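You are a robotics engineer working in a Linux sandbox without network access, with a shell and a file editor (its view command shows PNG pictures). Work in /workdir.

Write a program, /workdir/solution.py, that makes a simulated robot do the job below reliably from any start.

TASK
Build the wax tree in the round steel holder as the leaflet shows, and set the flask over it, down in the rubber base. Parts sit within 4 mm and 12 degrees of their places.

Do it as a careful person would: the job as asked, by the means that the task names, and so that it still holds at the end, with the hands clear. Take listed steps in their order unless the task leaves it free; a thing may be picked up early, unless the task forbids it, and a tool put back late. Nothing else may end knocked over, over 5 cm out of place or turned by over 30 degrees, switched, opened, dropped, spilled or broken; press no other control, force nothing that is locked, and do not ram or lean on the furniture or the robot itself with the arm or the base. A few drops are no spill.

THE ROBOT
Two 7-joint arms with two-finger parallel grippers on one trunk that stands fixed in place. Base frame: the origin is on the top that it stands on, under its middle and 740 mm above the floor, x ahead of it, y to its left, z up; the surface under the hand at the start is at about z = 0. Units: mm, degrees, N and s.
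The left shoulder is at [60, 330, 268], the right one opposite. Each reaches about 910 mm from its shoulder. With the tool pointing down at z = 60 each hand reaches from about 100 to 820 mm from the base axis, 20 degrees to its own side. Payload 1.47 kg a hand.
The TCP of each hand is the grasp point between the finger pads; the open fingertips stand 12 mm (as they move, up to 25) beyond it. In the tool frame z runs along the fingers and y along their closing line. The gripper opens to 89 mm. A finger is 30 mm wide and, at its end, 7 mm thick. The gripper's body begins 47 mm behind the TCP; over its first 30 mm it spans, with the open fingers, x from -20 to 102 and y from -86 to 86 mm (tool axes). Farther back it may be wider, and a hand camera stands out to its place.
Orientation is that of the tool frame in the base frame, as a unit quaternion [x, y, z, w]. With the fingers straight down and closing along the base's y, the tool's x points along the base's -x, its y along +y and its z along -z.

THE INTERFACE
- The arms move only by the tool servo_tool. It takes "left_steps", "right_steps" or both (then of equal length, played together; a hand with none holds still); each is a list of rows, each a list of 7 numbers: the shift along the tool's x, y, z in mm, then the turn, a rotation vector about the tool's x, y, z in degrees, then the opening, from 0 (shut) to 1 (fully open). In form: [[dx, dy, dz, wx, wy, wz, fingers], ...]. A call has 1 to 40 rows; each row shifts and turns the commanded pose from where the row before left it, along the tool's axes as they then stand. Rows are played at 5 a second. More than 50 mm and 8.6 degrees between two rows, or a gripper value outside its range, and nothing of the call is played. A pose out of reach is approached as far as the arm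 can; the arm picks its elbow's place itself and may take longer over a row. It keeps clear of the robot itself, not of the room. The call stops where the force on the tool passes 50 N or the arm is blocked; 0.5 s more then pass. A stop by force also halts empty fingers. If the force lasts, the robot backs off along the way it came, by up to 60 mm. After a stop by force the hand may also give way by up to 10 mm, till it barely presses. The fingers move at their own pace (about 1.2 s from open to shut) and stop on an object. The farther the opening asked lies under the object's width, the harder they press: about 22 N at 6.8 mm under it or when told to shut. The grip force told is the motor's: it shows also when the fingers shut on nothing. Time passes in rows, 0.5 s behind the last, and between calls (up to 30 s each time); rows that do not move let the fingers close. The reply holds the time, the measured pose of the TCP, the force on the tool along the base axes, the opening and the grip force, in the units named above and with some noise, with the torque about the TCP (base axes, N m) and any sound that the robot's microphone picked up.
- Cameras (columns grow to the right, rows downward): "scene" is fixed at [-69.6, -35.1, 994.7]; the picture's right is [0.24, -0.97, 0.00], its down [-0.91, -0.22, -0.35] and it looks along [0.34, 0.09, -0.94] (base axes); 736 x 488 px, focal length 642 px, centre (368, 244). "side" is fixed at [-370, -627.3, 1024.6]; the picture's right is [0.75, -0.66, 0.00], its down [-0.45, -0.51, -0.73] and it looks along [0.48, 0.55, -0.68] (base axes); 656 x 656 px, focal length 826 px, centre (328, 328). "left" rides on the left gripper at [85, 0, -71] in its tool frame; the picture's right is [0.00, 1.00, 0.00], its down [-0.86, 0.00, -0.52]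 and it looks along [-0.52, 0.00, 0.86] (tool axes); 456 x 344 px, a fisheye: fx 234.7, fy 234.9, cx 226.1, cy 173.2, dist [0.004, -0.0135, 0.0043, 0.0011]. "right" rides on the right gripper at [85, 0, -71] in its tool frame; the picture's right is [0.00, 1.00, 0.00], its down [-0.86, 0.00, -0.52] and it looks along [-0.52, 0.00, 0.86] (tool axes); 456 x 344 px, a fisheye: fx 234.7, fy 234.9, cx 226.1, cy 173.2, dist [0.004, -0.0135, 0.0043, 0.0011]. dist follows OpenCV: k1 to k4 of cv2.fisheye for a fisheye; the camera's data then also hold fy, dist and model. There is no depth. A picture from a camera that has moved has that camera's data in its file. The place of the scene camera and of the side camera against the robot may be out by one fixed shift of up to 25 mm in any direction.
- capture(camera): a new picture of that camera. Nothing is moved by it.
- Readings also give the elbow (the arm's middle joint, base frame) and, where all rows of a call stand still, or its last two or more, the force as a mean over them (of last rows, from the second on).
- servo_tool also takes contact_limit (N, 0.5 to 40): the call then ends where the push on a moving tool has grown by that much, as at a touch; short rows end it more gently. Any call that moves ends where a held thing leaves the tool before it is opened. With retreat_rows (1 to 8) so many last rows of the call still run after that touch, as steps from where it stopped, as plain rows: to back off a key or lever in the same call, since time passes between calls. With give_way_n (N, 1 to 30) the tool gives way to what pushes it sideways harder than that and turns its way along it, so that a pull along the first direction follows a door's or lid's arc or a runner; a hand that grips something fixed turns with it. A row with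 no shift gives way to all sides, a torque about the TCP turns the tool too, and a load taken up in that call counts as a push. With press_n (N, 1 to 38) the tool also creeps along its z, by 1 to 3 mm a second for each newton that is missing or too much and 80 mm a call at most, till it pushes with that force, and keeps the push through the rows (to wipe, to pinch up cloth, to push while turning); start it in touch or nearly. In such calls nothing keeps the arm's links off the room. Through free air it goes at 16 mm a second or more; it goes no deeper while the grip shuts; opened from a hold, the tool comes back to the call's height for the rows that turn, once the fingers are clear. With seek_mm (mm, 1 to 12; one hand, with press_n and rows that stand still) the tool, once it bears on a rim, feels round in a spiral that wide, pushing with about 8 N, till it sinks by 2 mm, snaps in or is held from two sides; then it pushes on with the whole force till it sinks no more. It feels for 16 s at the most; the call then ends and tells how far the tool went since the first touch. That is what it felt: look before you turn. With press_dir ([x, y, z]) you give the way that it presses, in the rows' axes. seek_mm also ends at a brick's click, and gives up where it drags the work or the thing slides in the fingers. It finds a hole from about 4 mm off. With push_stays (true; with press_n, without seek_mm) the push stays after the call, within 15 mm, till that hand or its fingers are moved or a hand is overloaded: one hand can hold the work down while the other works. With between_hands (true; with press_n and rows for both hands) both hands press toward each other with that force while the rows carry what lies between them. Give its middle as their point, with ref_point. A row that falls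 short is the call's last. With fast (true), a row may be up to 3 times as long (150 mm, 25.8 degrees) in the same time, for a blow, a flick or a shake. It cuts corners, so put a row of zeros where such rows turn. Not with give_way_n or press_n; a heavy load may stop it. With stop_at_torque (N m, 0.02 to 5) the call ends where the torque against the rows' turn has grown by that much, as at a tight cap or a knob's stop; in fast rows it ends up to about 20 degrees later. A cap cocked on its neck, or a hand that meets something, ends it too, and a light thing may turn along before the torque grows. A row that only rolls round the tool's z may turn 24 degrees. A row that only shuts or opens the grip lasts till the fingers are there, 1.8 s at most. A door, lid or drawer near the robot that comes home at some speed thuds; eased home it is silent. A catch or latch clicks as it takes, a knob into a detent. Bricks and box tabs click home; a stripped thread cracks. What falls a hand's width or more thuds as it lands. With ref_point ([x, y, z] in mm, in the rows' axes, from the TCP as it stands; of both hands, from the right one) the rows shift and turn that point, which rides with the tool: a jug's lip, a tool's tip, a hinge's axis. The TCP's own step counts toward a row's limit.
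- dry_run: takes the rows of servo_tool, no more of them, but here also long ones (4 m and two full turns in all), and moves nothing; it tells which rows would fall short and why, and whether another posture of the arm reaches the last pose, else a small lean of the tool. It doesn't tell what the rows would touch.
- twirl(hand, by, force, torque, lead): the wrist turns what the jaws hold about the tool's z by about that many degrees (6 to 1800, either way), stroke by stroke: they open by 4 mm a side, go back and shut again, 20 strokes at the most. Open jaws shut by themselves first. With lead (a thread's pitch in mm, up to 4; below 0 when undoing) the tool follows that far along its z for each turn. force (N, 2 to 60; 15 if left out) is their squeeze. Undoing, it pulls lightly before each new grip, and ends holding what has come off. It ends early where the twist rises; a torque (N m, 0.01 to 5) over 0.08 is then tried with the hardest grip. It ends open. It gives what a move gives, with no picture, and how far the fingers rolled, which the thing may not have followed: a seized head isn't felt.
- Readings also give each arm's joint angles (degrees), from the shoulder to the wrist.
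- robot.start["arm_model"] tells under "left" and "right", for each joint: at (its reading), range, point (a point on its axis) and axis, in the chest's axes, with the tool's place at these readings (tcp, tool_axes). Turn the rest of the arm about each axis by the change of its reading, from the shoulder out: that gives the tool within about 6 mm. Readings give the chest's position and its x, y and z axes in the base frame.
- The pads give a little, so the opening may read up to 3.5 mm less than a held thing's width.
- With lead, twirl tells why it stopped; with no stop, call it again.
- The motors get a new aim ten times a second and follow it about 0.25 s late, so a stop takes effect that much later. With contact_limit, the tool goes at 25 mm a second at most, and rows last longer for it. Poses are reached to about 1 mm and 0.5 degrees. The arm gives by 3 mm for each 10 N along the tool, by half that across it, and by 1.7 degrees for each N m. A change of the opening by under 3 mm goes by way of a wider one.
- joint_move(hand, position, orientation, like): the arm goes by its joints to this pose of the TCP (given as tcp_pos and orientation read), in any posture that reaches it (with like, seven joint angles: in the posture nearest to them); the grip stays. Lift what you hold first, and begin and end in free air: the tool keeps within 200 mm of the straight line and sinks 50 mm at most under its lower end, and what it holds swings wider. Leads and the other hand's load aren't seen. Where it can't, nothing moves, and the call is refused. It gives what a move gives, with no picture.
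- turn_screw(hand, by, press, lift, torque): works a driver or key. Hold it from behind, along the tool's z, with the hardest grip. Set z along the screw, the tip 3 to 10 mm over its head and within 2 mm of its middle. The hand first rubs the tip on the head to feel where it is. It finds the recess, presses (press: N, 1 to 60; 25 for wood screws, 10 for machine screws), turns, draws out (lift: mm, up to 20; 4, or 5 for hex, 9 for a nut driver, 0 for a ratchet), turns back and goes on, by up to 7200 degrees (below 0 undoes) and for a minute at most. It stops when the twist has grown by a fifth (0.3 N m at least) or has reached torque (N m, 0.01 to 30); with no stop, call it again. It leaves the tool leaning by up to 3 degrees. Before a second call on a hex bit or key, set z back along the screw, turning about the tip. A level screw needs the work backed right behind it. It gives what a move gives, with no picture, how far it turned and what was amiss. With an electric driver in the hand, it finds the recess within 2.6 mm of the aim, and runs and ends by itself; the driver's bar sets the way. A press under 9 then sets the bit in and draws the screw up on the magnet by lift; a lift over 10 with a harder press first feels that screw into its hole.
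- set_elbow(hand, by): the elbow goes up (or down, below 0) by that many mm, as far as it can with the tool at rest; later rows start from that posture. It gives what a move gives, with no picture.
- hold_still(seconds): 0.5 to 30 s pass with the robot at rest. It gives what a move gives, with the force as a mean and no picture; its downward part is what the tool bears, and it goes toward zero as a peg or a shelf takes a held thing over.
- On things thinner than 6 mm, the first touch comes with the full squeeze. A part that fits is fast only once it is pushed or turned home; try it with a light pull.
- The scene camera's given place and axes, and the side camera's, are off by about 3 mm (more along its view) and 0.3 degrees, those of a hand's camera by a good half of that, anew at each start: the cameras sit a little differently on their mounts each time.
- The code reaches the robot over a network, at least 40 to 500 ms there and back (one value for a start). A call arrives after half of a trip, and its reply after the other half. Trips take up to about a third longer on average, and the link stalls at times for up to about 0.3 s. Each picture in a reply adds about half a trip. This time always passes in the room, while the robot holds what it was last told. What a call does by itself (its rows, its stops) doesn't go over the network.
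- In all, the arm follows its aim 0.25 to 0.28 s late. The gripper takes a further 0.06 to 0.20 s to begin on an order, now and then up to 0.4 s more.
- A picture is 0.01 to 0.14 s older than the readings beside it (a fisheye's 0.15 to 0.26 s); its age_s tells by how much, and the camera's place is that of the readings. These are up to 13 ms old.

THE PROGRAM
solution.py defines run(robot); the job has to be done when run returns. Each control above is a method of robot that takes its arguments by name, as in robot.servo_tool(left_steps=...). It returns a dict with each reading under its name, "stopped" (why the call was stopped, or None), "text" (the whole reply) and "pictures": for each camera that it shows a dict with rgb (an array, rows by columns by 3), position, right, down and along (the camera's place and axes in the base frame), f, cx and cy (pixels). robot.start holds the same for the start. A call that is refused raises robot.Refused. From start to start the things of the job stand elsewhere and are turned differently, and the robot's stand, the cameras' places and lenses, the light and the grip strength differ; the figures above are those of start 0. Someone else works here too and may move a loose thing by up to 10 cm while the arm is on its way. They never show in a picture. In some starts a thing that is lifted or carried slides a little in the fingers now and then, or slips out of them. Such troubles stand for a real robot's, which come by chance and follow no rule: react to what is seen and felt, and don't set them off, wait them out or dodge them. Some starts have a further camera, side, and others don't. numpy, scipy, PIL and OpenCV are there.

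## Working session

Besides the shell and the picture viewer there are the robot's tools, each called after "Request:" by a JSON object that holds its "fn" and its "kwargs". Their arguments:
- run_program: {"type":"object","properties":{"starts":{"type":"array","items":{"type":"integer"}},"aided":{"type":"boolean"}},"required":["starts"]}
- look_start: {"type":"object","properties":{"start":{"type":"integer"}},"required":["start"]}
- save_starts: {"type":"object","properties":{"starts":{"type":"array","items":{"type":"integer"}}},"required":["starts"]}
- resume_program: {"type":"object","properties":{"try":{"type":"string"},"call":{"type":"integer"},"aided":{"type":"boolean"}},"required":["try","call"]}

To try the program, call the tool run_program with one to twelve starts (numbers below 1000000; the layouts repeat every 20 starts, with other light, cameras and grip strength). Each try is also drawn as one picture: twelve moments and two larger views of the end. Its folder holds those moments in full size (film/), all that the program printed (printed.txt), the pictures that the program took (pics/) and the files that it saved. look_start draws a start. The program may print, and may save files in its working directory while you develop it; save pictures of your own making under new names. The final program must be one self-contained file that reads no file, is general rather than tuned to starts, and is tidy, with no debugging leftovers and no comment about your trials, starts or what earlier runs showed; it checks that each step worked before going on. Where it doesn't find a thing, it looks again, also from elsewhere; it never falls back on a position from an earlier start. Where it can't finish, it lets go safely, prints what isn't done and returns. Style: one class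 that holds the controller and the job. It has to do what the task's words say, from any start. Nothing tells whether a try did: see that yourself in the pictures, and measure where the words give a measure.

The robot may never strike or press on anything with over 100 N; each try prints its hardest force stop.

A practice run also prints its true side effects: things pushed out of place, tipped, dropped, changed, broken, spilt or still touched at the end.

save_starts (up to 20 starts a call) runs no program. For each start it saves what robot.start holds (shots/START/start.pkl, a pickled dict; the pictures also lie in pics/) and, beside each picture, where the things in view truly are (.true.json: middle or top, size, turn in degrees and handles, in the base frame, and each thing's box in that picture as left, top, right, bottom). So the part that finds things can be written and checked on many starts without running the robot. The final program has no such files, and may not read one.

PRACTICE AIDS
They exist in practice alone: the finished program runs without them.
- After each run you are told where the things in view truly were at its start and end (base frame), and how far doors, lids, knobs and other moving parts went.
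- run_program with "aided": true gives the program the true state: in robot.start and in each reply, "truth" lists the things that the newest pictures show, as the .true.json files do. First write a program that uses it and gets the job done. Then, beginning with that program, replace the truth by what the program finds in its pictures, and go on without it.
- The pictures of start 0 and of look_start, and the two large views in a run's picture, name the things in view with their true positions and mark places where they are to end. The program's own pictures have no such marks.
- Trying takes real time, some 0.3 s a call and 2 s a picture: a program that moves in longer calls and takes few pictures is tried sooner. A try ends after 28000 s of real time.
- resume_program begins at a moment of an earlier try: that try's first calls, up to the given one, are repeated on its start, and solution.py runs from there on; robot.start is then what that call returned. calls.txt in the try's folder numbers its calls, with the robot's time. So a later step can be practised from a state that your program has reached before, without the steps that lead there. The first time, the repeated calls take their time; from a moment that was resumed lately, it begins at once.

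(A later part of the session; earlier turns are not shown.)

```bash
cd /workdir && cat src/3_vision.py src/4_motion.py
```

```text
# ---------------------------------------------------------------- pictures

# The colours of the things as ratios to the colour of the mat.
COLOURS = {"red": (1.05, 0.35, 0.37), "purple": (0.76, 0.45, 0.95), "blue": (0.41, 0.72, 1.08),
           "olive": (0.56, 0.49, 0.37), "black": (0.43, 0.35, 0.41), "wood": (1.4, 0.95, 0.78)}
# Places of the cameras for an overview of the mat, with the hand's yaw and tilt.
STATIONS = {"right": [(370, -20, 330, 180, -10), (440, -70, 270, 180, -15), (440, -260, 270, 150, -15),
                      (290, -270, 270, 180, 0), (230, -130, 270, 180, 5)],
            "left": [(230, 110, 270, 180, 5), (300, 300, 270, 180, 5), (340, 400, 270, -140, -10),
                     (490, 380, 420, 180, -30), (440, 320, 270, -170, -15), (440, 120, 270, 180, -15),
                     (400, 200, 400, -150, -10)]}


def given_camera(picture):
    u, _, vt = np.linalg.svd(np.array([picture["right"], picture["down"], picture["along"]]).T)
    return pose(u @ vt, picture["position"])


def make_view(picture, hand, camera, screens):
    """A picture with its camera; screens are the poses and boxes of the hands that may hide things."""
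    rgb = np.asarray(picture["rgb"], np.float32)
    smooth = cv2.GaussianBlur(rgb, (0, 0), 2)[::4, ::4].reshape(-1, 3)
    smooth = smooth[smooth.min(1) > 25]
    green = smooth[:, 1] ** 2 / (smooth[:, 0] * smooth[:, 2])
    mat = np.median(smooth[green > np.percentile(green, 80)], axis=0)
    return SimpleNamespace(
        hand=hand, screens=screens, camera=camera, maps={}, open=None,
        focal=np.array([picture["f"], picture["fy"]]), dist=tuple(picture["dist"]),
        centre=np.array([picture["cx"], picture["cy"]]), colour=(rgb / mat).astype(np.float32))


def seen_from(view, T):
    """The same view in the frame to which T leads."""
    screens = [(T @ S, boxes) for S, boxes in view.screens]
    return SimpleNamespace(**vars(view) | {"camera": T @ view.camera, "screens": screens})


def behind(view, T, boxes):
    """The same view without what these boxes hide."""
    return SimpleNamespace(**vars(view) | {"screens": [*view.screens, (T, boxes)], "open": None})


def stretch(view, t):
    (k1, k2, k3, k4), s = view.dist, t * t
    return 1 + s * (k1 + s * (k2 + s * (k3 + s * k4)))


def project(view, points):
    P = (points - view.camera[:3, 3]) @ view.camera[:3, :3]
    r = np.hypot(P[..., :1], P[..., 1:2]) + 1e-9
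    t = np.minimum(np.arctan2(r, P[..., 2:]), 1.5)
    return view.centre + view.focal * P[..., :2] * (t * stretch(view, t) / r)


def sight_lines(view, pixels):
    xy = (np.asarray(pixels, float) - view.centre) / view.focal
    t = d = norm(xy, axis=-1, keepdims=True) + 1e-9
    for _ in range(5):
        t = d / stretch(view, t)
    return np.concatenate([xy / d * np.sin(t), np.cos(t)], -1) @ view.camera[:3, :3].T


def at_height(view, pixel, z):
    eye, line = view.camera[:3, 3], sight_lines(view, pixel)
    return eye + line * (z - eye[2]) / min(line[2], -0.05)


def sample(image, pixels, how=cv2.INTER_LINEAR):
    pixels = np.asarray(pixels, np.float32)
    return cv2.remap(image, pixels[..., 0], pixels[..., 1], how)


def in_sight(view, points, screens=()):
    """Which points lie inside the picture with no hand before them."""
    pixels = project(view, points)
    seen = ((pixels > 4) & (pixels < np.array(view.colour.shape[1::-1]) - 5)).all(1)
    seen &= norm(pixels - view.centre, axis=1) < 228
    for T, boxes in (*view.screens, *screens):
        eye = (view.camera[:3, 3] - T[:3, 3]) @ T[:3, :3]
        lines = T[:3, :3].T @ (points - view.camera[:3, 3]).T + 1e-9
        low, high = (boxes - eye).transpose(1, 2, 0)[..., None] / lines[:, None]
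        enter, leave = np.minimum(low, high).max(0), np.maximum(low, high).min(0)
        seen &= ~((enter < leave) & (enter > 0) & (enter < 1)).any(0)
    return seen


def open_area(view):
    """The pixels that show the table rather than a hand."""
    if view.open is None:
        height, width = view.colour.shape[:2]
        pixels = np.stack(np.meshgrid(np.arange(2, width, 4), np.arange(2, height, 4)), -1)
        lines = sight_lines(view, pixels.reshape(-1, 2))
        far = view.camera[:3, 3] + lines * view.camera[2, 3] / np.maximum(-lines[:, 2:], 0.2)
        seen = in_sight(view, far).reshape(pixels.shape[:2]).astype(np.uint8)
        view.open = cv2.resize(cv2.erode(seen, np.ones((3, 3))), (width, height)) > 0
    return view.open


def silhouette(model, pixels, margin):
    """The model's area in four times the picture's fineness, its corner, and the hulls' borders."""
    corner = np.floor(pixels.min(0)) - margin
    width, height = (np.ceil(pixels.max(0)) + margin + 1 - corner).astype(int)
    mask, borders = np.zeros((4 * height, 4 * width), np.uint8), []
    fine = np.round(((pixels - corner) * 4 + 1.5) * 16).astype(np.int32)
    for hull in model.hulls:
        borders.append(hull[cv2.convexHull(fine[hull], returnPoints=False)[:, 0]])
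        cv2.fillConvexPoly(mask, fine[borders[-1]], 1, cv2.LINE_8, 4)
    return mask, corner, borders


def outline(view, model, T):
    """Model points on the visible outline, and the outward direction in the picture at each."""
    pixels = project(view, apply(T, model.points))
    mask, corner, borders = silhouette(model, pixels, 4)
    a = np.concatenate(borders + model.rims)
    b = np.concatenate([np.append(k[1:], k[0]) for k in borders + model.rims])
    sides = pixels[b] - pixels[a]
    lengths = norm(sides, axis=1) + 1e-9
    way = np.concatenate([[0], np.cumsum(lengths)])
    stops = np.arange(0.75, way[-1], 1.5)
    k = np.searchsorted(way, stops) - 1
    share = ((stops - way[k]) / lengths[k])[:, None]
    normals = sides[k, ::-1] * [1, -1] / lengths[k, None]
    outer = np.ones(len(k), bool)
    for out in (0.6, 2):
        probe = (pixels[a[k]] + sides[k] * share + out * normals - corner) * 4 + 2
        outer &= mask[probe[:, 1].astype(int), probe[:, 0].astype(int)] == 0
    outer |= k >= sum(map(len, borders))
    points = (model.points[a[k]] * (1 - share) + model.points[b[k]] * share)[outer]
    seen = in_sight(view, apply(T, points))
    return points[seen], normals[outer][seen]


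def edge_offsets(view, pixels, normals, reach, colour):
    """How far along each normal the picture shows the thing's edge, and how clearly."""
    s = np.arange(-reach - 2, reach + 2.1, 0.5)
    profiles = sample(view.colour, pixels[:, None] + s[:, None] * normals[:, None], cv2.INTER_CUBIC)
    slopes = 2 * gaussian_filter1d(profiles, 1.2, axis=1, order=1)
    if colour in COLOURS:
        contrast = profiles[:, -4:].mean(1) - COLOURS[colour]
        slope = np.einsum("nsc,nc->ns", slopes, contrast) / (norm(contrast, axis=1)[:, None] + 0.15)
    elif colour == "steel" and reach >= 3:
        # Bare metal has many edges of light; only its border with the mat is one of hue.
        green = np.log(profiles.clip(0.05)) @ [-0.5, 1, -0.5]
        slope = 4 * gaussian_filter1d(green, 1.6, axis=1, order=1)
    else:
        slope = norm(slopes, axis=2)
    k = (slope * np.exp(-0.5 * (s / reach) ** 2))[:, 4:-4].argmax(1) + 4
    rows = np.arange(len(k))
    for _ in range(2):
        k += (slope[rows, k + 1] > slope[rows, k]).astype(int) - (slope[rows, k - 1] > slope[rows, k])
    before, peak, after = slope[rows, k - 1], slope[rows, k], slope[rows, k + 1]
    bend = np.minimum(before - 2 * peak + after, -1e-6)
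    return s[k] + 0.5 * np.clip(0.5 * (before - after) / bend, -1, 1), np.clip(peak / 0.1, 0, 1) ** 2


def edge_equations(view, thing, reach):
    """Linear equations for a shift and turn of the thing and of the camera, from its edges."""
    model = SHAPES[thing.kind]
    points, normals = outline(view, model, thing.T)
    if len(points) < 12:
        return None
    P = apply(thing.T, points)
    pixels = project(view, P)
    offsets, weights = edge_offsets(view, pixels, normals, reach, model.colour)
    G = ((project(view, P + 0.1 * np.eye(3)[:, None]) - pixels) * normals).sum(2).T / 0.1
    by_thing = np.hstack([G, np.radians(np.cross(P - apply(thing.T, model.middle), G))])
    G, P = G @ view.camera[:3, :3], apply(inv(view.camera), P)
    return by_thing, -np.hstack([G, np.radians(np.cross(P, G))]), offsets, weights


def fit(things, views, slacks, reaches=(3, 2, 1.5, 1.5), cameras=()):
    """Moves the things, each within its slack, so that their outlines meet the pictures' edges.

    The mounts of the named cameras are fitted too; their corrections are returned.
    """
    slack = np.concatenate([*slacks, *[[1.5] * 3 + [0.2] * 3] * len(cameras)])
    moved, mounts = np.zeros(len(slack)), {hand: np.eye(4) for hand in cameras}
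    for reach in reaches:
        blocks = []
        for (k, thing), view in itertools.product(enumerate(things), views):
            equations = edge_equations(view, thing, reach)
            if equations:
                J = np.zeros((len(equations[2]), len(slack) // 6, 6))
                J[:, k] = equations[0]
                if view.hand in cameras:
                    J[:, len(things) + cameras.index(view.hand)] = equations[1]
                blocks.append((J.reshape(len(J), -1), *equations[2:]))
        if not blocks:
            break
        J, offsets, weights = map(np.concatenate, zip(*blocks))
        step = np.zeros(len(slack))
        for _ in range(4):
            w = weights / (1 + ((offsets - J @ step) / (reach / 3)) ** 2) / (reach / 2) ** 2
            step = np.linalg.solve(J.T * w @ J + np.diag(slack ** -2.0),
                                   J.T @ (w * offsets) - moved / slack ** 2)
        moved += step
        steps = step.reshape(-1, 2, 3)
        for thing, (shift, spin) in zip(things, steps):
            middle = apply(thing.T, SHAPES[thing.kind].middle)
            thing.T = pose(turn(spin), middle + shift) @ shifted(thing.T, -middle)
        for hand, (shift, spin) in zip(cameras, steps[len(things):]):
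            mounts[hand] = mounts[hand] @ pose(turn(spin), shift)
            for view in views:
                if view.hand == hand:
                    view.camera = view.camera @ pose(turn(spin), shift)
    return mounts


def agreement(views, thing):
    """The share of the thing's outline that lies on clear edges."""
    found = [e for e in (edge_equations(view, thing, 1.5) for view in views) if e]
    return np.mean([np.mean(e[3] * np.exp(-e[2] ** 2)) for e in found] or [0])


def best_fit(kind, starts, views, slack):
    """The pose that the views give a thing; the later starting poses serve where the first fits badly."""
    trials = []
    for T in starts:
        trial = new_thing(kind, T)
        fit([trial], views, [slack], (4, 3, 2, 1.5, 1.5))
        trials.append((agreement(views, trial) - 0.1 * bool(trials), trial.T))
        if trials[0][0] > 0.5:
            break
    return max(trials, key=lambda trial: trial[0])[1]


def turns_of(thing):
    """Starting poses for a fit: a runner may have spun on its axis."""
    return [thing.T @ pose(rz(a)) for a in (0, 12, -12, 24, -24, 36)[:6 if thing.kind == "runner" else 1]]


def colour_map(view, colour):
    """For each pixel how far it shows the colour, from 0 to 1."""
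    if not view.maps:
        red, green, blue = cv2.split(np.log(cv2.GaussianBlur(view.colour, (0, 0), 0.6) + 0.06))
        yellow = 0.585 * (red - green) - 0.81 * (blue - green)
        pink = 0.81 * (red - green) + 0.585 * (blue - green)
        olive, dark = (cv2.morphologyEx(cv2.GaussianBlur(m, (0, 0), 0.5), cv2.MORPH_TOPHAT,
                                        np.ones((19, 19))) for m in (np.maximum(yellow, -0.02), -blue))
        warm = ((yellow > 0.25) & (pink > 0.12) & (green > -1.5)).astype(np.uint8)
        warm = cv2.dilate(cv2.erode(warm, np.ones((3, 3))), np.ones((9, 9)))
        neutral = (0.2 - abs(yellow)) / 0.08
        tests = {
            "olive": [(olive - 0.025) / 0.07, (dark - 0.05) / 0.2, (0.3 - 0.24 * warm - pink) / 0.06,
                      (green + 2.1) / 0.4],
            "red": [(pink - 0.28) / 0.2, yellow / 0.15, (red + 1.8) / 0.3],
            "purple": [(pink - 0.28) / 0.2, -yellow / 0.1, (blue + 1.6) / 0.3],
            "blue": [(-yellow - 0.1) / 0.2, (0.3 - pink) / 0.2, (blue + 1.6) / 0.3],
            "wood": [(yellow - 0.15) / 0.1, (pink - 0.03) / 0.08, (0.45 - pink) / 0.1],
            "black": [(pink - 0.03) / 0.1, (-0.2 - green) / 0.2, (0.4 - pink) / 0.1],
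            "steel": [np.maximum(pink - 0.1, blue / 3 - 0.15) / 0.08, neutral, (green + 0.6) / 0.3],
            "grey": [pink / 0.06, neutral, (0.2 - green) / 0.3]}
        view.maps = {name: np.clip(np.min(test, axis=0), 0, 1).astype(np.float32)
                     for name, test in tests.items()}
        lit = np.min([(yellow - 0.13) / 0.06, (0.09 - pink) / 0.04, (green + 0.6) / 0.2], axis=0)
        view.maps["olive"] = np.maximum(view.maps["olive"], np.minimum(lit, 1))
    return view.maps[colour]


def find_circles(views, radius, z):
    """The likeliest centres of a level circle of edges."""
    grid = np.stack(np.meshgrid(np.arange(-20.0, 700, 2.5), np.arange(-480.0, 600, 2.5), [z]), -1)[:, :, 0]
    dy, dx = np.mgrid[-30:31, -30:31] * 2.5
    ring = np.exp(-0.5 * ((np.hypot(dx, dy) - radius) / 2.5) ** 2)
    ring, twice = ring / ring.sum(), 2 * np.arctan2(dy, dx)
    sums = np.zeros((3, *grid.shape[:2]))
    for view in views:
        pixels = project(view, grid)
        image = cv2.GaussianBlur(sample(np.log(view.colour + 0.1), pixels), (0, 0), 0.8)
        valid = sample(open_area(view).astype(np.float32), pixels) > 0.99
        valid &= norm(grid - view.camera[:3, 3], axis=2) < 2.5 * (view.camera[2, 3] - z)
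        gy, gx = np.gradient(image, axis=(0, 1))
        xx, xy, yy = (np.einsum("ijc,ijc->ij", a, b) for a, b in ((gx, gx), (gx, gy), (gy, gy)))
        sums += valid * np.array([xx - yy, 2 * xy, xx + yy + 0.003]) / (xx + yy + 0.003)
    votes = cv2.filter2D(sums[0], -1, ring * np.cos(twice)) + cv2.filter2D(sums[1], -1, ring * np.sin(twice))
    votes /= cv2.filter2D(sums[2], -1, ring) + 0.7
    peaks = (votes == cv2.dilate(votes, np.ones((15, 15)))) & (votes > 0.1)
    return grid[peaks][np.argsort(-votes[peaks])[:5]] * [1, 1, 0]


def likeness(view, kind, T, search=1):
    """How well a thing's area and its colour in the picture agree, and the pose where they do best."""
    model = SHAPES[kind]
    mask, corner, _ = silhouette(model, project(view, apply(T, model.points)), 4)
    area = cv2.resize(mask.astype(np.float32), None, fx=0.25, fy=0.25, interpolation=cv2.INTER_AREA)
    around = cv2.dilate((area > 0.2).astype(np.float32), np.ones((3, 3)), iterations=3)
    area = cv2.GaussianBlur(area, (0, 0), 0.8)
    size = np.array(area.shape[::-1]) + 2 * search
    window = cv2.warpAffine(colour_map(view, model.colour), np.c_[np.eye(2), search - corner], size)
    both = cv2.matchTemplate(window, area, cv2.TM_CCORR)
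    score = 2 * both / (cv2.matchTemplate(window ** 2, around, cv2.TM_CCORR) + (area ** 2).sum())
    _, best, _, at = cv2.minMaxLoc(score)
    middle = apply(T, model.middle)
    return best, shifted(T, at_height(view, project(view, middle) + at - search, middle[2]) - middle)


def dark_spot(view, place, reach):
    """The middle of the small hole near a place on a level face, or None."""
    steps = np.arange(-reach - 6, reach + 6.1, 0.25)
    grid = place + np.stack(np.meshgrid(steps, steps, [0]), -1)[:, :, 0]
    image = np.log(sample(view.colour[..., 0], project(view, grid), cv2.INTER_CUBIC) + 0.1)
    depth = (cv2.GaussianBlur(image, (0, 0), 14) - cv2.GaussianBlur(image, (0, 0), 6))[24:-24, 24:-24]
    _, best, _, (column, row) = cv2.minMaxLoc(depth)
    spot = grid[row + 24, column + 24]
    return spot if best > 0.1 and abs(spot - place).max() < reach else None


def covered(view, things, margin=0):
    """The pixels on which the things appear."""
    mask = np.zeros(view.colour.shape[:2], np.uint8)
    for thing in things:
        model = SHAPES[thing.kind]
        pixels = np.round(project(view, apply(thing.T, model.points))).astype(np.int32)
        for hull in model.hulls:
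            cv2.fillConvexPoly(mask, cv2.convexHull(pixels[hull]), 1)
    return cv2.dilate(mask, np.ones((2 * margin + 1,) * 2)) > 0


class Setback(Exception):
    """A step did not work out; the job looks again and tries once more."""


class WaxTreeJob:
    # ------------------------------------------------------------ state and readings

    def __init__(self, robot):
        self.robot = robot
        self.readings = robot.start
        self.aim = {hand: self.tool(hand) for hand in HANDS}
        self.jaws = {hand: min(self.opening(hand), 89) for hand in HANDS}
        self.load, self.trail = {hand: None for hand in HANDS}, {hand: [] for hand in HANDS}
        self.mount = {hand: inv(self.tool(hand)) @ given_camera(robot.start["pictures"][hand])
                      for hand in HANDS}
        self.things, self.tree, self.holes, self.lost = [], {}, [], {}
        self.failed, self.awkward = [], []
        self.holder = np.array([290.0, -20, 0])
        self.random = np.random.default_rng(0)
        self.furnish(None)

    def tool(self, hand):
        R = Rotation.from_quat(self.readings[hand + "_orientation"]).as_matrix()
        return pose(R, self.readings[hand + "_tcp_pos"])

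    def joints(self, hand):
        return np.array(self.readings[hand + "_joint angles"], float)

    def opening(self, hand):
        return self.readings[hand + "_gripper_width"]

    # ------------------------------------------------------------ free room

    def furnish(self, holder):
        """Sets up what stands fixed; until the holder is found, at its nearest possible place."""
        x, y = (225, -85) if holder is None else holder[:2]
        self.walls = np.array([x + 400, y + 555])
        slope = np.linspace(0, 1, 36)[:, None] * [165, 0, 262]
        edge = np.outer(np.arange(y - 760, y + (400 if holder is None else 245), 9.0), Y)
        leaflets = (edge[:, None] + slope).reshape(-1, 3) + (x + 183) * X
        side = 50 if holder is None else y
        neighbour = box_skin((x - 150, side - 560, 0), (x + 190, side - 345, 85), 10)
        mast = [turned_skin([(52, 0), (52, 100)], 6), box_skin((-110, -28, 98), (74, 28, 122), 6),
                turned_skin([(26, 120), (26, 900)], 20), box_skin((-300, 0, 120), (-40, 0, 900), 45)]
        feet = [turned_skin([(65, 0), (65, 14), (50, 14)], 6) + SHOULDER * [1, side, 0] for side in (1, -1)]
        self.fixed = np.concatenate([leaflets, neighbour, *mast, *feet])
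        self.survey_room()

    def room_without(self, thing):
        return np.concatenate([self.fixed, *(skin_of(t) for t in self.things if t is not thing)])

    def survey_room(self):
        """Gathers the points that the arms must keep clear of."""
        self.room = self.room_without(None)
        self.tall = cKDTree(self.room[self.room[:, 2] > 48])

    def arm_gaps(self, hand, q, other):
        """The spare room of an arm in each posture, with the other arm in the given one."""
        C = forward(hand, q)[1]
        arm = (LINK > 0) & (LINK < 6)
        room = self.tall.query(C[:, arm], distance_upper_bound=120)[0]
        room = np.minimum(room, C[:, arm, 2] - 45) - RADIUS[arm]
        walls = (self.walls - C[:, LINK > 0, :2]).min(2) - RADIUS[LINK > 0]
        rear = C[:, LINK > 4, 0] + 170
        i, j = np.nonzero((LINK - LINK[:, None] > 2) & (LINK[:, None] < 4))
        itself = norm(C[:, i] - C[:, j], axis=2) - RADIUS[i] - RADIUS[j] - 6 * (LINK[i] > 0) * (LINK[j] == 6)
        D = forward(OTHER[hand], other)[1][0]
        apart = norm(C[:, 5:, None] - D, axis=3) - RADIUS[5:, None] - RADIUS - 30 * (LINK > 0)
        return np.min([room.min(1) - 8, walls.min(1), rear.min(1), itself.min(1), apart.min((1, 2))], axis=0)

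    @staticmethod
    def hand_gaps(T, boxes, points):
        """The spare room of boxes that ride on a tool pose, against points and the table."""
        tips = apply(T, corners(boxes))
        low, high = tips.min((0, 1)) - 25, tips.max((0, 1)) + 25
        near = points[((points > low) & (points < high)).all(1)]
        return np.minimum(box_gaps(boxes, apply(inv(T), near)), tips[..., 2].min(1))

    def postures(self, hand, T, other=PARKED):
        """The free postures for a tool pose and what each costs, the best first."""
        q = inverse(hand, T)
        cost = 0.1 * (np.maximum(0, abs(q - EASY) - EASY_SPAN) ** 2).sum(1)
        cost += abs(q) @ [0.1, 0, 0.2, 0, 0.3, 0, 0] + 0.3 * abs(q - self.joints(hand)).max(1)
        q, cost = q[cost < 400], cost[cost < 400]
        if not len(q):
            return q, cost
        gap = self.arm_gaps(hand, q, other)
        cost += 3 * np.maximum(0, 25 - gap) + 0.3 * max(0, MIRROR[hand][1, 1] * T[1, 3] - 120)
        order = [k for k in np.argsort(cost) if gap[k] > 0]
        return q[order], cost[order]

    @staticmethod
    def posture_near(hand, T, like):
        q = inverse(hand, T, spare=2)
        if len(q):
            best = q[norm(q - like, axis=1).argmin()]
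            return best if abs(best - like).max() < 45 else None
        return None

    # ------------------------------------------------------------ long moves

    def carried_boxes(self, hand):
        boxes, load = hand_boxes(self.opening(hand)), self.load[hand]
        if load is None:
            return boxes
        return np.concatenate([boxes, bounds(skin_of(load))])

    def spare_room(self, hand, q):
        """For each posture in turn: the room above things not yet seen, for the arm, and for the hand."""
        boxes, tools = self.carried_boxes(hand), forward(hand, q)[0]
        floor = 150 if "flask" in self.missing() else 60
        above = (tools[:, 2, :3] @ corners(boxes).reshape(-1, 3).T).min(1) + tools[:, 2, 3] - floor
        for T, height, gap in zip(tools, above, self.arm_gaps(hand, q, self.joints(OTHER[hand]))):
            yield height, gap, self.hand_gaps(T, boxes, self.room).min() - 20

    def advance_to(self, hand, a, b, ends):
        """The farthest free posture on the straight way from a to b; less room is asked near the ends."""
        length = norm(np.diff(forward(hand, np.linspace(a, b, 9))[1], axis=0), axis=2).max(1).sum()
        q = np.linspace(a, b, int(length / 18) + 3)
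        away = norm(forward(hand, q)[1][:, None, LINK == 6] - ends.centres[:, LINK == 6], axis=3).max(2)
        asked = np.minimum(0, (ends.gaps + away[..., None] / 10 - 2).min(1))
        for k, gaps in enumerate(self.spare_room(hand, q)):
            if (gaps < asked[k]).any():
                return q[max(0, k - 2)]
        return b

    def waypoints(self, hand, trees):
        """Postures for two trees to grow towards in turn: over their roots first, then at random."""
        roots = [tree[0][0] for tree in trees]
        for lift, root in itertools.product((45, 110, 190), roots):
            yield self.posture_near(hand, shifted(forward(hand, root)[0][0], lift * Z), root)
        for q in (PARKED, *self.trail[hand][-3:]):
            yield from (q, q)
        for tree in 250 * trees:
            mixed = np.choose(self.random.integers(3, size=7), [*roots, PARKED])
            centre = tree[self.random.integers(len(tree))][-1] if self.random.random() < 0.6 else mixed
            yield np.clip(self.random.normal(centre, self.random.uniform(8, 35)), LOW + 5, HIGH - 5)

    def route(self, hand, goal):
        """Postures that lead freely from the present one to the goal, or None."""
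        both = np.array([self.joints(hand), goal])
        ends = SimpleNamespace(centres=forward(hand, both)[1], gaps=np.array(list(self.spare_room(hand, both))))

        def grow(tree, target):
            branch = min(tree, key=lambda way: norm(way[-1] - target))
            q = self.advance_to(hand, branch[-1], target, ends)
            if q is target or abs(q - branch[-1]).max() > 2:
                tree.append([*branch, q])
                return q
            return None

        trees = [[both[0]]], [[goal]]
        for k, target in enumerate(itertools.chain([both[0]], self.waypoints(hand, trees))):
            reached = None if target is None else grow(trees[1 - k % 2], target)
            if reached is not None and grow(trees[k % 2], reached) is reached:
                return self.shortened(hand, trees[0][-1] + trees[1][-1][-2::-1], ends)
        return None

    def shortened(self, hand, way, ends):
        """The postures of a way without the first and those that can be passed by."""
        if len(way) == 1:
            return []
        for k in range(len(way) - 1, 0, -1):
            if k == 1 or self.advance_to(hand, way[0], way[k], ends) is way[k]:
                return [way[k], *self.shortened(hand, way[k:], ends)]

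    def follow_route(self, hand, way):
        if way is None:
            raise Setback(f"there is no free way for the {hand} arm")
        for q in way:
            self.trail[hand].append(self.joints(hand))
            self.swing(hand, self.joints(hand), q)

    def swing(self, hand, a, b):
        """One leg by the joints, halved until it is near a straight line and the robot accepts it."""
        T = forward(hand, np.linspace(a, b, 13))[0]
        P = T[:, :3, 3]
        bow = norm(P - np.linspace(P[0], P[-1], 13), axis=1).max()
        if bow < 150 and P[:, 2].min() > min(P[0, 2], P[-1, 2]) - 35:
            with contextlib.suppress(self.robot.Refused):
                self.readings = self.robot.joint_move(
                    hand=hand, position=P[-1].tolist(), like=b.tolist(),
                    orientation=Rotation.from_matrix(T[-1, :3, :3]).as_quat().tolist())
                self.aim[hand] = self.tool(hand) if self.readings["stopped"] else T[-1]
                if self.readings["stopped"]:
                    raise Setback(f"the {hand} arm was stopped on its way")
                return
        if abs(a - b).max() < 12:
            raise Setback(f"the {hand} arm refused a move")
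        self.swing(hand, a, (a + b) / 2)
        self.swing(hand, (a + b) / 2, b)

    def travel(self, hand, goal, then=()):
        """Goes to a posture. The other arm makes way for it and for the postures to follow."""
        other = OTHER[hand]
        room = self.arm_gaps(hand, np.array([goal, *then]), self.joints(other)).min()
        way = self.route(hand, goal) if room > 0 or self.is_parked(other) else None
        if way is None and not self.is_parked(other):
            self.park(other)
            way = self.route(hand, goal)
        try:
            self.follow_route(hand, way)
        except Setback:
            self.failed.append((hand, forward(hand, [goal, *then][-1])[0][0]))
            raise

    def is_parked(self, hand):
        return abs(self.joints(hand) - PARKED).max() < 3

    def park(self, hand):
        if not self.is_parked(hand):
            self.follow_route(hand, self.route(hand, PARKED))

    # ------------------------------------------------------------ short moves

    def rows(self, hand, start, T, step):
        spin, shift = turn_vector(start[:3, :3].T @ T[:3, :3]), T[:3, 3] - start[:3, 3]
        n = int(min(36, max(1, np.ceil(norm(shift) / step), np.ceil(norm(spin) / 8))))
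        return [[*((start[:3, :3] @ turn(spin * k / n)).T @ shift / n).tolist(),
                 *(spin / n).tolist(), float(self.jaws[hand] / 89)] for k in range(n)]

    def slide(self, hand, T, step=20, still=0, **options):
        """A straight move; tells whether it was stopped on the way."""
        rows = self.rows(hand, self.aim[hand], T, step)
        rows += [[0] * 6 + rows[-1][6:]] * still
        self.readings = self.robot.servo_tool(**{hand + "_steps": rows}, **options)
        stopped = bool(self.readings["stopped"])
        astray = norm(self.tool(hand)[:3, 3] - T[:3, 3]) > 3
        self.aim[hand] = self.tool(hand) if stopped or astray else T
        return stopped

    def steer(self, hand, T, point):
        """A careful straight move, corrected for where a point of the tool frame has come to be."""
        if self.slide(hand, T, step=10, contact_limit=4):
            return True
        for _ in range(3):
            error = apply(T, point) - apply(self.tool(hand), point)
            if norm(error[:2]) > 0.6:
                self.slide(hand, shifted(self.aim[hand], error * [0.5, 0.5, 0]))
        return False

    def set_jaws(self, hand, opening, still=1):
        self.jaws[hand] = float(np.clip(opening, 0, 89))
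        self.slide(hand, self.aim[hand], still=still)
```

```bash
cd /workdir && cat src/5_stock.py src/6_look.py
```

```text
    # ------------------------------------------------------------ finding the things

    def all_of(self, kind):
        return [thing for thing in self.things if thing.kind == kind]

    def forget(self, thing):
        self.things = [other for other in self.things if other is not thing]

    def give_up(self, thing):
        """Notes that a thing is no longer where it was."""
        self.forget(thing)
        self.tree = {name: part for name, part in self.tree.items() if part is not thing}
        self.lost[thing.kind] = middle_of(thing) * [1, 1, 0]

    def on_table(self, place):
        """Whether a place belongs to this job, rather than to the leaflet or the job next door."""
        x, y = place[:2] - self.holder[:2]
        robot = min(norm(place[:2] - foot) - radius for *foot, radius in FOOTPRINTS)
        return robot > 0 and -345 < y < 560 and -50 < place[0] and x < (185 if y < 245 else 400)

    def ground(self, kind, place):
        """The height of what a thing at this place stands on."""
        for thing in self.things:
            x, y, _ = apply(inv(thing.T), place)
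            if thing.kind in ("rack", "block") and kind not in ROUND and kind != "rack":
                if (np.abs([x, y]) < SHAPES[thing.kind].points.max(0)[:2]).all():
                    return 14.2
            elif thing.kind == "base" and kind not in ROUND and np.hypot(x, y) < 50:
                return thing.T[2, 3] + 5
        return 4 if kind != "holder" and norm(place[:2] - self.holder[:2]) < 55 else 0

    def resting(self, kind, R, place):
        """The pose of a thing that rests in this attitude with its middle over the place."""
        model, ground = SHAPES[kind], self.ground(kind, place)
        in_hole = kind in RINGS and R[2, 2] > 0.9 and ground > 10
        height = (IN_RACK if in_hole else ground) - (model.points @ R[2]).min()
        return pose(R, [*(place - R @ model.middle)[:2], height])

    def sightings(self, thing, views):
        """The nearest few views that show the thing unhidden."""
        model = SHAPES[thing.kind]
        points, middle = apply(thing.T, model.skin[::len(model.skin) // 40]), middle_of(thing)
        share, reach = (0.55, 520) if model.size > 50 else (0.85, 400)
        flasks = [(flask.T, np.array([[(-47, -47, 0), (47, 47, 130)]]))
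                  for flask in self.all_of("flask") if thing.kind != "flask"]
        ranked = [(norm(view.camera[:3, 3] - middle), in_sight(view, points, flasks).mean(), view)
                  for view in views]
        ranked = sorted((r for r in ranked if r[0] < reach and r[1] > share), key=lambda r: r[0] / r[1] ** 2)
        return [view for _, _, view in ranked[:4]]

    def settle(self, thing, views):
        """Fits a thing to the views that show it, and scores how well it agrees with them."""
        views = self.sightings(thing, views)
        if not views:
            return
        if not thing.leans:
            fit([thing], views, [FLAT], (6, 4, 3, 2, 1.5) if SHAPES[thing.kind].size > 50 else (4, 2.5, 1.5))
        if thing.leans or (thing.T[2, 2] < 0.7 and self.touches(thing)
                           and likeness(views[0], thing.kind, thing.T, 3)[0] > 0.5):
            self.fit_leaning(thing, views[:3] + thing.views)
        thing.score = np.mean([likeness(view, thing.kind, thing.T)[0] for view in views[:3]])

    def touches(self, thing):
        skin = skin_of(thing)
        others = [skin_of(other) for other in self.things if other is not thing
                  and norm(middle_of(other) - middle_of(thing)) < SHAPES[other.kind].size + 30]
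        if not others:
            return False
        others = np.concatenate(others)
        others = others[others[:, 2] > skin[:, 2].min() + 2, :2]
        return len(others) > 0 and cKDTree(others).query(skin[:, :2])[0].min() < 1.5

    def fit_leaning(self, thing, views):
        """Fits a part that may rest on another, starting from several attitudes."""
        middle = SHAPES[thing.kind].middle
        starts = [thing.T]
        if not thing.leans:
            starts += [shifted(thing.T @ pose(turn(lean), middle) @ pose(p=-middle), 5 * Z)
                       for lean in (0 * X, 22 * X, -22 * X, 22 * Z, -22 * Z)]
        trials = [new_thing(thing.kind, likeness(views[0], thing.kind, T, 6)[1]) for T in starts]
        for trial in trials:
            fit([trial], views, [FREE], (3, 2, 1.5, 1.5))
            if len(views) == 1:
                self.drop_along(trial, middle_of(trial) - views[0].camera[:3, 3])
        best = max(trials, key=lambda trial: agreement(views, trial))
        if thing.leans or agreement(views, best) > agreement(views, thing) + 0.03:
            thing.T, thing.leans = best.T, True

    def drop_along(self, thing, line):
        """Moves a thing along a line of sight until its lowest point is on the ground."""
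        lowest = min(skin_of(thing), key=lambda point: point[2])
        thing.T = shifted(thing.T, line * (self.ground(thing.kind, lowest) - lowest[2]) / line[2])

    def guess(self, view, pixel, colour, views):
        """The thing that best explains a patch of colour."""
        trials = []
        for kind, model in SHAPES.items():
            if model.colour != colour or kind == "block":
                continue
            in_rack = self.ground(kind, at_height(view, pixel, 33)) > 10
            stances = [(0, model.period)] * bool(kind != "signet" or in_rack)
            stances += [(LYING[kind], 360 if model.period else 180)] if kind in LYING else []
            for lean, span in stances:
                place = at_height(view, pixel, 5 if lean else model.middle[2] + IN_RACK * (kind in RINGS))
                search = int(min(20, 3 + 80 * model.size / norm(place - view.camera[:3, 3])))
                poses = [self.resting(kind, rz(yaw) @ rx(lean), place) for yaw in np.arange(0, span + 1, 14.4)]
                score, T = max((likeness(view, kind, T, search) for T in poses), key=lambda r: r[0])
                T = self.resting(kind, T[:3, :3], apply(T, model.middle))
                trials.append((score - 0.06 * (lean > 0 and kind != "signet"), kind, T))
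        found = []
        for score, kind, T in sorted(trials, key=lambda r: -r[0])[:3]:
            if score > max(0.5, max(r[0] for r in trials) - 0.15):
                found.append(new_thing(kind, likeness(view, kind, T, 4)[1]))
                self.settle(found[-1], views)
        return max(found, key=lambda t: t.score + 0.04 * t.T[2, 2], default=None)

    def admit(self, thing, confirmed):
        """Adds a newly seen thing; where that makes one too many, the least certain one goes."""
        same_colour = [t for t in self.things if SHAPES[t.kind].colour == SHAPES[thing.kind].colour]
        if not self.on_table(middle_of(thing)) or any(
                norm(middle_of(t) - middle_of(thing)) < 10 for t in same_colour):
            return False
        self.things.append(thing)
        confirmed.append(thing)
        held = sum(load is not None and load.kind == thing.kind for load in self.load.values())
        if len(self.all_of(thing.kind)) + held > COUNTS[thing.kind]:
            def certainty(t):
                distance = norm(middle_of(t) - middle_of(thing))
                return t.score if distance > 140 or any(t is c for c in confirmed) else 0.5 + distance / 4000
            self.forget(min((t for t in self.all_of(thing.kind) if not t.fixed), key=certainty))
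        return True

    def find_round(self, kind, views):
        found = []
        for place in find_circles(views, *ROUND[kind]):
            trial = new_thing(kind, pose(p=place))
            self.settle(trial, views)
            edges = agreement(self.sightings(trial, views), trial)
            if trial.score > 0.5 and edges > 0.38 and (kind == "holder" or self.on_table(trial.T[:3, 3])):
                found.append((trial.score + edges, trial))
        if found:
            self.things.append(max(found, key=lambda entry: entry[0])[1])

    def patches(self, view, colour, centre, radius):
        """Patches of a colour that no known thing explains, each with its distance from the camera."""
        known = [t for t in self.things if SHAPES[t.kind].colour == colour
                 or (colour == "olive" and t.kind in ("flask", "runner", "base", "band"))]
        mask = (colour_map(view, colour) > 0.5) & open_area(view) & ~covered(view, known, 3)
        mask = cv2.morphologyEx(mask.astype(np.uint8), cv2.MORPH_CLOSE, np.ones((3, 3)))
        _, _, stats, pixels = cv2.connectedComponentsWithStats(mask)
        for area, pixel in zip(stats[1:, 4], pixels[1:]):
            place = at_height(view, pixel, 12)
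            distance = norm(place - view.camera[:3, 3])
            large = area * (distance / view.focal[0]) ** 2 > (4000 if colour == "wood" else 45)
            if large and distance < 430 and self.on_table(place) and norm((place - centre)[:2]) < radius:
                yield distance, pixel

    def take_stock(self, views, centre=np.zeros(3), radius=np.inf):
        """Checks the loose things round a place against the views, and adds those that are new."""
        confirmed = []
        for thing in [t for t in self.things if not t.fixed]:
            near = norm((middle_of(thing) - centre)[:2]) < radius + SHAPES[thing.kind].size
            if near and self.sightings(thing, views):
                self.settle(thing, views)
                if thing.score < 0.5 and agreement(self.sightings(thing, views), thing) < 0.42:
                    self.give_up(thing)
                thing.score = max(thing.score, 0.6)
                confirmed.append(thing)
        for kind in ("flask", "base"):
            if not self.all_of(kind) and not any(t and t.kind == kind for t in self.load.values()):
                self.find_round(kind, views)
        for colour in ("wood", "red", "purple", "blue", "olive"):
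            seeds = [(*patch, view) for view in views for patch in self.patches(view, colour, centre, radius)]
            for _, pixel, view in sorted(seeds, key=lambda seed: seed[0]):
                known = [t for t in self.things if SHAPES[t.kind].colour == colour and t.kind != "block"]
                if not any(norm(project(view, middle_of(t)) - pixel) < 9 for t in known):
                    thing = self.guess(view, pixel, colour, views)
                    if thing and thing.score > 0.55:
                        self.admit(thing, confirmed)
        self.survey_room()
    # ------------------------------------------------------------ looking

    def view(self, hand):
        picture = self.robot.capture(camera=hand)["pictures"][hand]
        screens = [(self.tool(h), hand_boxes(self.opening(h))[:9 if h == hand else None]) for h in HANDS]
        return make_view(picture, hand, self.tool(hand) @ self.mount[hand], screens)

    def look(self, hand):
        self.readings = self.robot.hold_still(seconds=0.5)
        return self.view(hand)

    def aimed(self, hand, point, distance, yaw, tilt, off=20):
        """The tool pose whose camera sees a point at this distance, `off` degrees from the fingers' way."""
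        R = tool_axes(yaw, tilt)
        return pose(R, point - R @ (distance * ry(-off) @ Z + self.mount[hand][:3, 3]))

    def viewpoint(self, hand, T):
        """The best posture for a picture and its cost, which is infinite where there is none."""
        if self.hand_gaps(T, hand_boxes(89), self.room).min() > 15:
            for q, cost in zip(*self.postures(hand, T)):
                return q, cost
        return None, np.inf

    def look_from(self, hand, poses):
        """The views from those of the tool poses that the arm can reach."""
        views = []
        for T in poses:
            q = self.viewpoint(hand, T)[0]
            if q is not None:
                with contextlib.suppress(Setback):
                    self.travel(hand, q)
                    if self.jaws[hand] < 89:
                        self.set_jaws(hand, 89)
                    views.append(self.look(hand))
        return views

    def look_round(self, point, count, distance=180):
        """Views of a point from clearly different sides; from higher up while the tall flask is not found."""
        options, views, turned = [], [], self.random.uniform(0, 45)
        if "flask" in self.missing():
            distance = max(distance, 310)
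        for hand, yaw, tilt in itertools.product(HANDS, np.arange(turned, 360, 45), (10, -15)):
            T = self.aimed(hand, point, distance, yaw, tilt)
            cost = self.viewpoint(hand, T)[1] + 40 * self.is_parked(hand) + 40 * (tilt < 0)
            options.append((cost, hand, T))
        for cost, hand, T in sorted(options, key=lambda option: option[0]):
            eye = (T @ self.mount[hand])[:3, 3]
            if cost < np.inf and len(views) < count and all(
                    angle(eye - point, view.camera[:3, 3] - point) > 33 for view in views):
                views += self.look_from(hand, [T])
        return views

    def overview(self, hand, stations):
        return self.look_from(hand, [self.aimed(hand, np.array(s[:3], float), 0, *s[3:]) for s in stations])

    def find_holder(self):
        views = []
        for hand, stations in itertools.product(("right", "left"), (slice(0, 2), slice(2, 5))):
            views += self.overview(hand, STATIONS[hand][stations])
            self.find_round("holder", views)
            if self.things:
                self.tree["holder"] = holder = self.things[0]
                holder.fixed, self.holder = True, holder.T[:3, 3]
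                self.things.append(new_thing("block", pose(p=self.holder + BLOCK_PLACE), fixed=True))
                self.furnish(self.holder)
                return views
        raise Setback("the holder is not to be seen")

    def calibrate(self, views):
        """Corrects the mounts of both cameras from views of the holder; tells whether the views then agree."""
        holder = self.tree["holder"]
        near = [t for t in self.things if not t.fixed and not t.leans and t.score > 0.7
                and t.kind not in ("flask", "rack") and norm(middle_of(t) - self.holder) < 200]
        for things, reaches in (([holder], (9, 6, 4, 3, 2)), ([holder, *near], (2.5, 2, 1.5, 1.5))):
            for hand, change in fit(things, views, [FLAT] * len(things), reaches, HANDS).items():
                self.mount[hand] = self.mount[hand] @ change
        self.holder = holder.T[:3, 3]
        return all(agreement([view for view in views if view.hand == hand], holder) > 0.55 for hand in HANDS)

    def survey(self):
        """Finds the holder and the parts, and calibrates the hands' cameras on them."""
        self.park("left")
        views = self.find_holder() + self.overview("right", STATIONS["right"][2:])
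        views += self.overview("left", STATIONS["left"])
        self.take_stock(views)
        if "flask" in self.missing():
            self.search()
        close = []
        for turned in (0, 30):
            for hand, side in (("left", -1), ("right", 1)):
                close += self.look_from(hand, [
                    self.aimed(hand, self.holder + 5 * Z, 185, side * (yaw + turned), tilt, off) for yaw, tilt, off in
                    ((-90, -20, 20), (-90, 25, 15), (180, 0, 15), (90, -20, 20), (90, 25, 15))])
            if self.calibrate(close):
                break
        self.take_stock(close, self.holder, 130)
        self.search()
        self.find_holes()

    def missing(self):
        held = [load.kind for load in self.load.values() if load]
        return [kind for kind, count in COUNTS.items()
                if kind != "rack" and len(self.all_of(kind)) + held.count(kind) < count]

    def search(self):
        """Looks for what is missing: where it was last, round the holder, then all over the mat."""
        last = [self.lost[kind] for kind in self.missing() if kind in self.lost]
        spots = [(place, 3, 230) for place in (*last, self.holder + 20 * Z)]
        spots += [(np.array([x, y, 0.0]), 1, 260)
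                  for y, x in itertools.product((20, 200, 380, 500, -160, -300), (420, 260, 110, 570))
                  if x < 500 or y > 300]
        for place, count, distance in spots:
            if self.missing():
                known = list(self.things)
                self.take_stock(self.look_round(place, count, distance), place, 250)
                for thing in [t for t in self.loose() if t.score < 0.85 and all(t is not k for k in known)]:
                    self.examine(thing)

    def examine(self, thing):
        """Finds a thing anew from close by, from several sides."""
        place = middle_of(thing)
        views = self.look_round(place, 3, 150 + SHAPES[thing.kind].size * 2)
        self.forget(thing)
        self.take_stock(views, place, 60)
        for other in self.things:
            if norm(middle_of(other) - place) < 40:
                other.views = views

    def spots_of(self, holes, view, reach):
        """Where the view shows those of the rack's holes that nothing hides, by their number."""
        view = self.unhidden(view, self.all_of("rack")[0], ())
        clear = ~covered(view, [thing for thing in self.things if thing.kind != "rack"], 6)
        spots = {k: dark_spot(view, hole, reach) for k, hole in enumerate(holes)
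                 if in_sight(view, hole + circle(6, 0, n=6)).all()
                 and clear[tuple(project(view, hole).astype(int)[::-1])]}
        return {k: spot for k, spot in spots.items() if spot is not None}

    def find_holes(self):
        """Finds the empty holes of the rack from close by."""
        for rack in self.all_of("rack"):
            views = self.look_round(middle_of(rack), 2, 210)
            self.settle(rack, views)
            found, self.holes = [self.spots_of(apply(rack.T, RACK_HOLES), view, 7) for view in views], []
            for k in range(len(RACK_HOLES)):
                spots = [spots[k] for spots in found if k in spots]
                if spots and np.ptp(spots, axis=0).max() < 2.5:
                    self.holes.append(np.mean(spots, axis=0))
            rack.fixed = len(self.holes) > 0

    def rack_shift(self, place, view):
        """How far the loose rack has shifted, as the holes close to a place show it."""
        holes = [hole for hole in self.holes if norm((hole - place)[:2]) < 50]
        shifts = [spot - holes[k] for k, spot in self.spots_of(holes, view, 3.5).items()]
        return np.mean(shifts, axis=0) if shifts else 0 * X

    def unhidden(self, view, part, others):
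        """The view without what the held part and the higher of the other parts hide of this one."""
        for other in others:
            if other.T[2, 3] > part.T[2, 3] + 1 and other.kind != "runner":
                view = behind(view, other.T, SHAPES[other.kind].boxes)
        for hand, load in self.load.items():
            if load:
                view = behind(view, self.tool(hand) @ load.T, SHAPES[load.kind].boxes)
        return view

    def refit(self, name, *views):
        """Follows a part of the tree that has shifted or turned."""
        part = self.tree[name]
        views = [self.unhidden(view, part, self.tree.values()) for view in views]
        self.follow(name, best_fit(part.kind, turns_of(part), views, SEATED))

    def follow(self, name, T):
        """Notes a new pose for a part of the tree and the rings on it."""
        change, self.tree[name].T = T @ inv(self.tree[name].T), T
        for seat in SEATS:
            if seat.on == name and seat.radius and seat.name in self.tree:
                self.tree[seat.name].T = change @ self.tree[seat.name].T
        self.survey_room()

    def lean_of(self, name, view):
        """How far a runner is tipped on its pin."""
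        trial = new_thing("runner", self.tree[name].T)
        fit([trial], [self.unhidden(view, trial, self.tree.values())], [ROCKING], (5, 4, 3, 2, 1.5))
        return angle(trial.T[:3, 2], Z)

    def confirm(self, seat, views):
        """Whether the views show a part in its seat; if not, it counts as lost."""
        part = self.tree[seat.name]
        if max(likeness(view, part.kind, part.T, 4)[0] for view in views) < 0.6:
            self.give_up(part)
        return seat.name in self.tree

    def gauge(self, hand, views):
        """The held part's pose in the tool frame, from views in that frame; one view keeps its height."""
        load = self.load[hand]
        frame = pose(ry(heading(load.T[[2, 0], 2])))
        starts, slack = turns_of(load), load.hold.slack * np.array([1, 1, 0.01, 1, 1, 1])
        if len(views) > 1:
            contact, slack = load.hold.contact, load.hold.slack
            starts += [pose(ry(pivot), contact + shift) @ shifted(load.T, -contact) for pivot, shift in
                       itertools.product((0, 12, -12), (0 * X, 4 * X, -4 * X, 4 * Z, -4 * Z))][1:]
        return frame @ best_fit(load.kind, inv(frame) @ starts, [seen_from(v, inv(frame)) for v in views], slack)

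    def show(self, hand):
        """Measures the grip with both cameras; a part held by its edges is shown from two sides."""
        load, views = self.load[hand], []
        self.park(OTHER[hand])
        for q in SHOWN[:2 if load.hold.slack == BY_EDGES else 1]:
            self.travel(hand, q)
            self.check_held(hand)
            views += [seen_from(view, inv(self.tool(hand))) for view in (self.look(hand), self.view(OTHER[hand]))]
        load.T, load.unsure = shifted(self.gauge(hand, views), GAUGE_OFFSET), False

    def check_grip(self, hand, view):
        """Makes sure by the hand's own camera that the part has not slid in the fingers."""
        load, eye = self.load[hand], self.mount[hand][:3, 3]
        T = self.gauge(hand, [seen_from(view, inv(self.tool(hand)))])
        points = np.outer([1, load.hold.slack == BY_EDGES], SHAPES[load.kind].middle)
        slid = max(np.radians(angle(a - eye, b - eye)) * norm(a - eye)
                   for a, b in zip(apply(T, points), apply(load.T, points)))
        self.slid = slid
        if slid > 1.3 and load.kind not in ROUND and load.setbacks < 2:
            load.unsure = True
            raise Setback(f"the {load.kind} has slid in the fingers")
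        if load.hold.slack == BY_SHAFT:
            load.T = T
```

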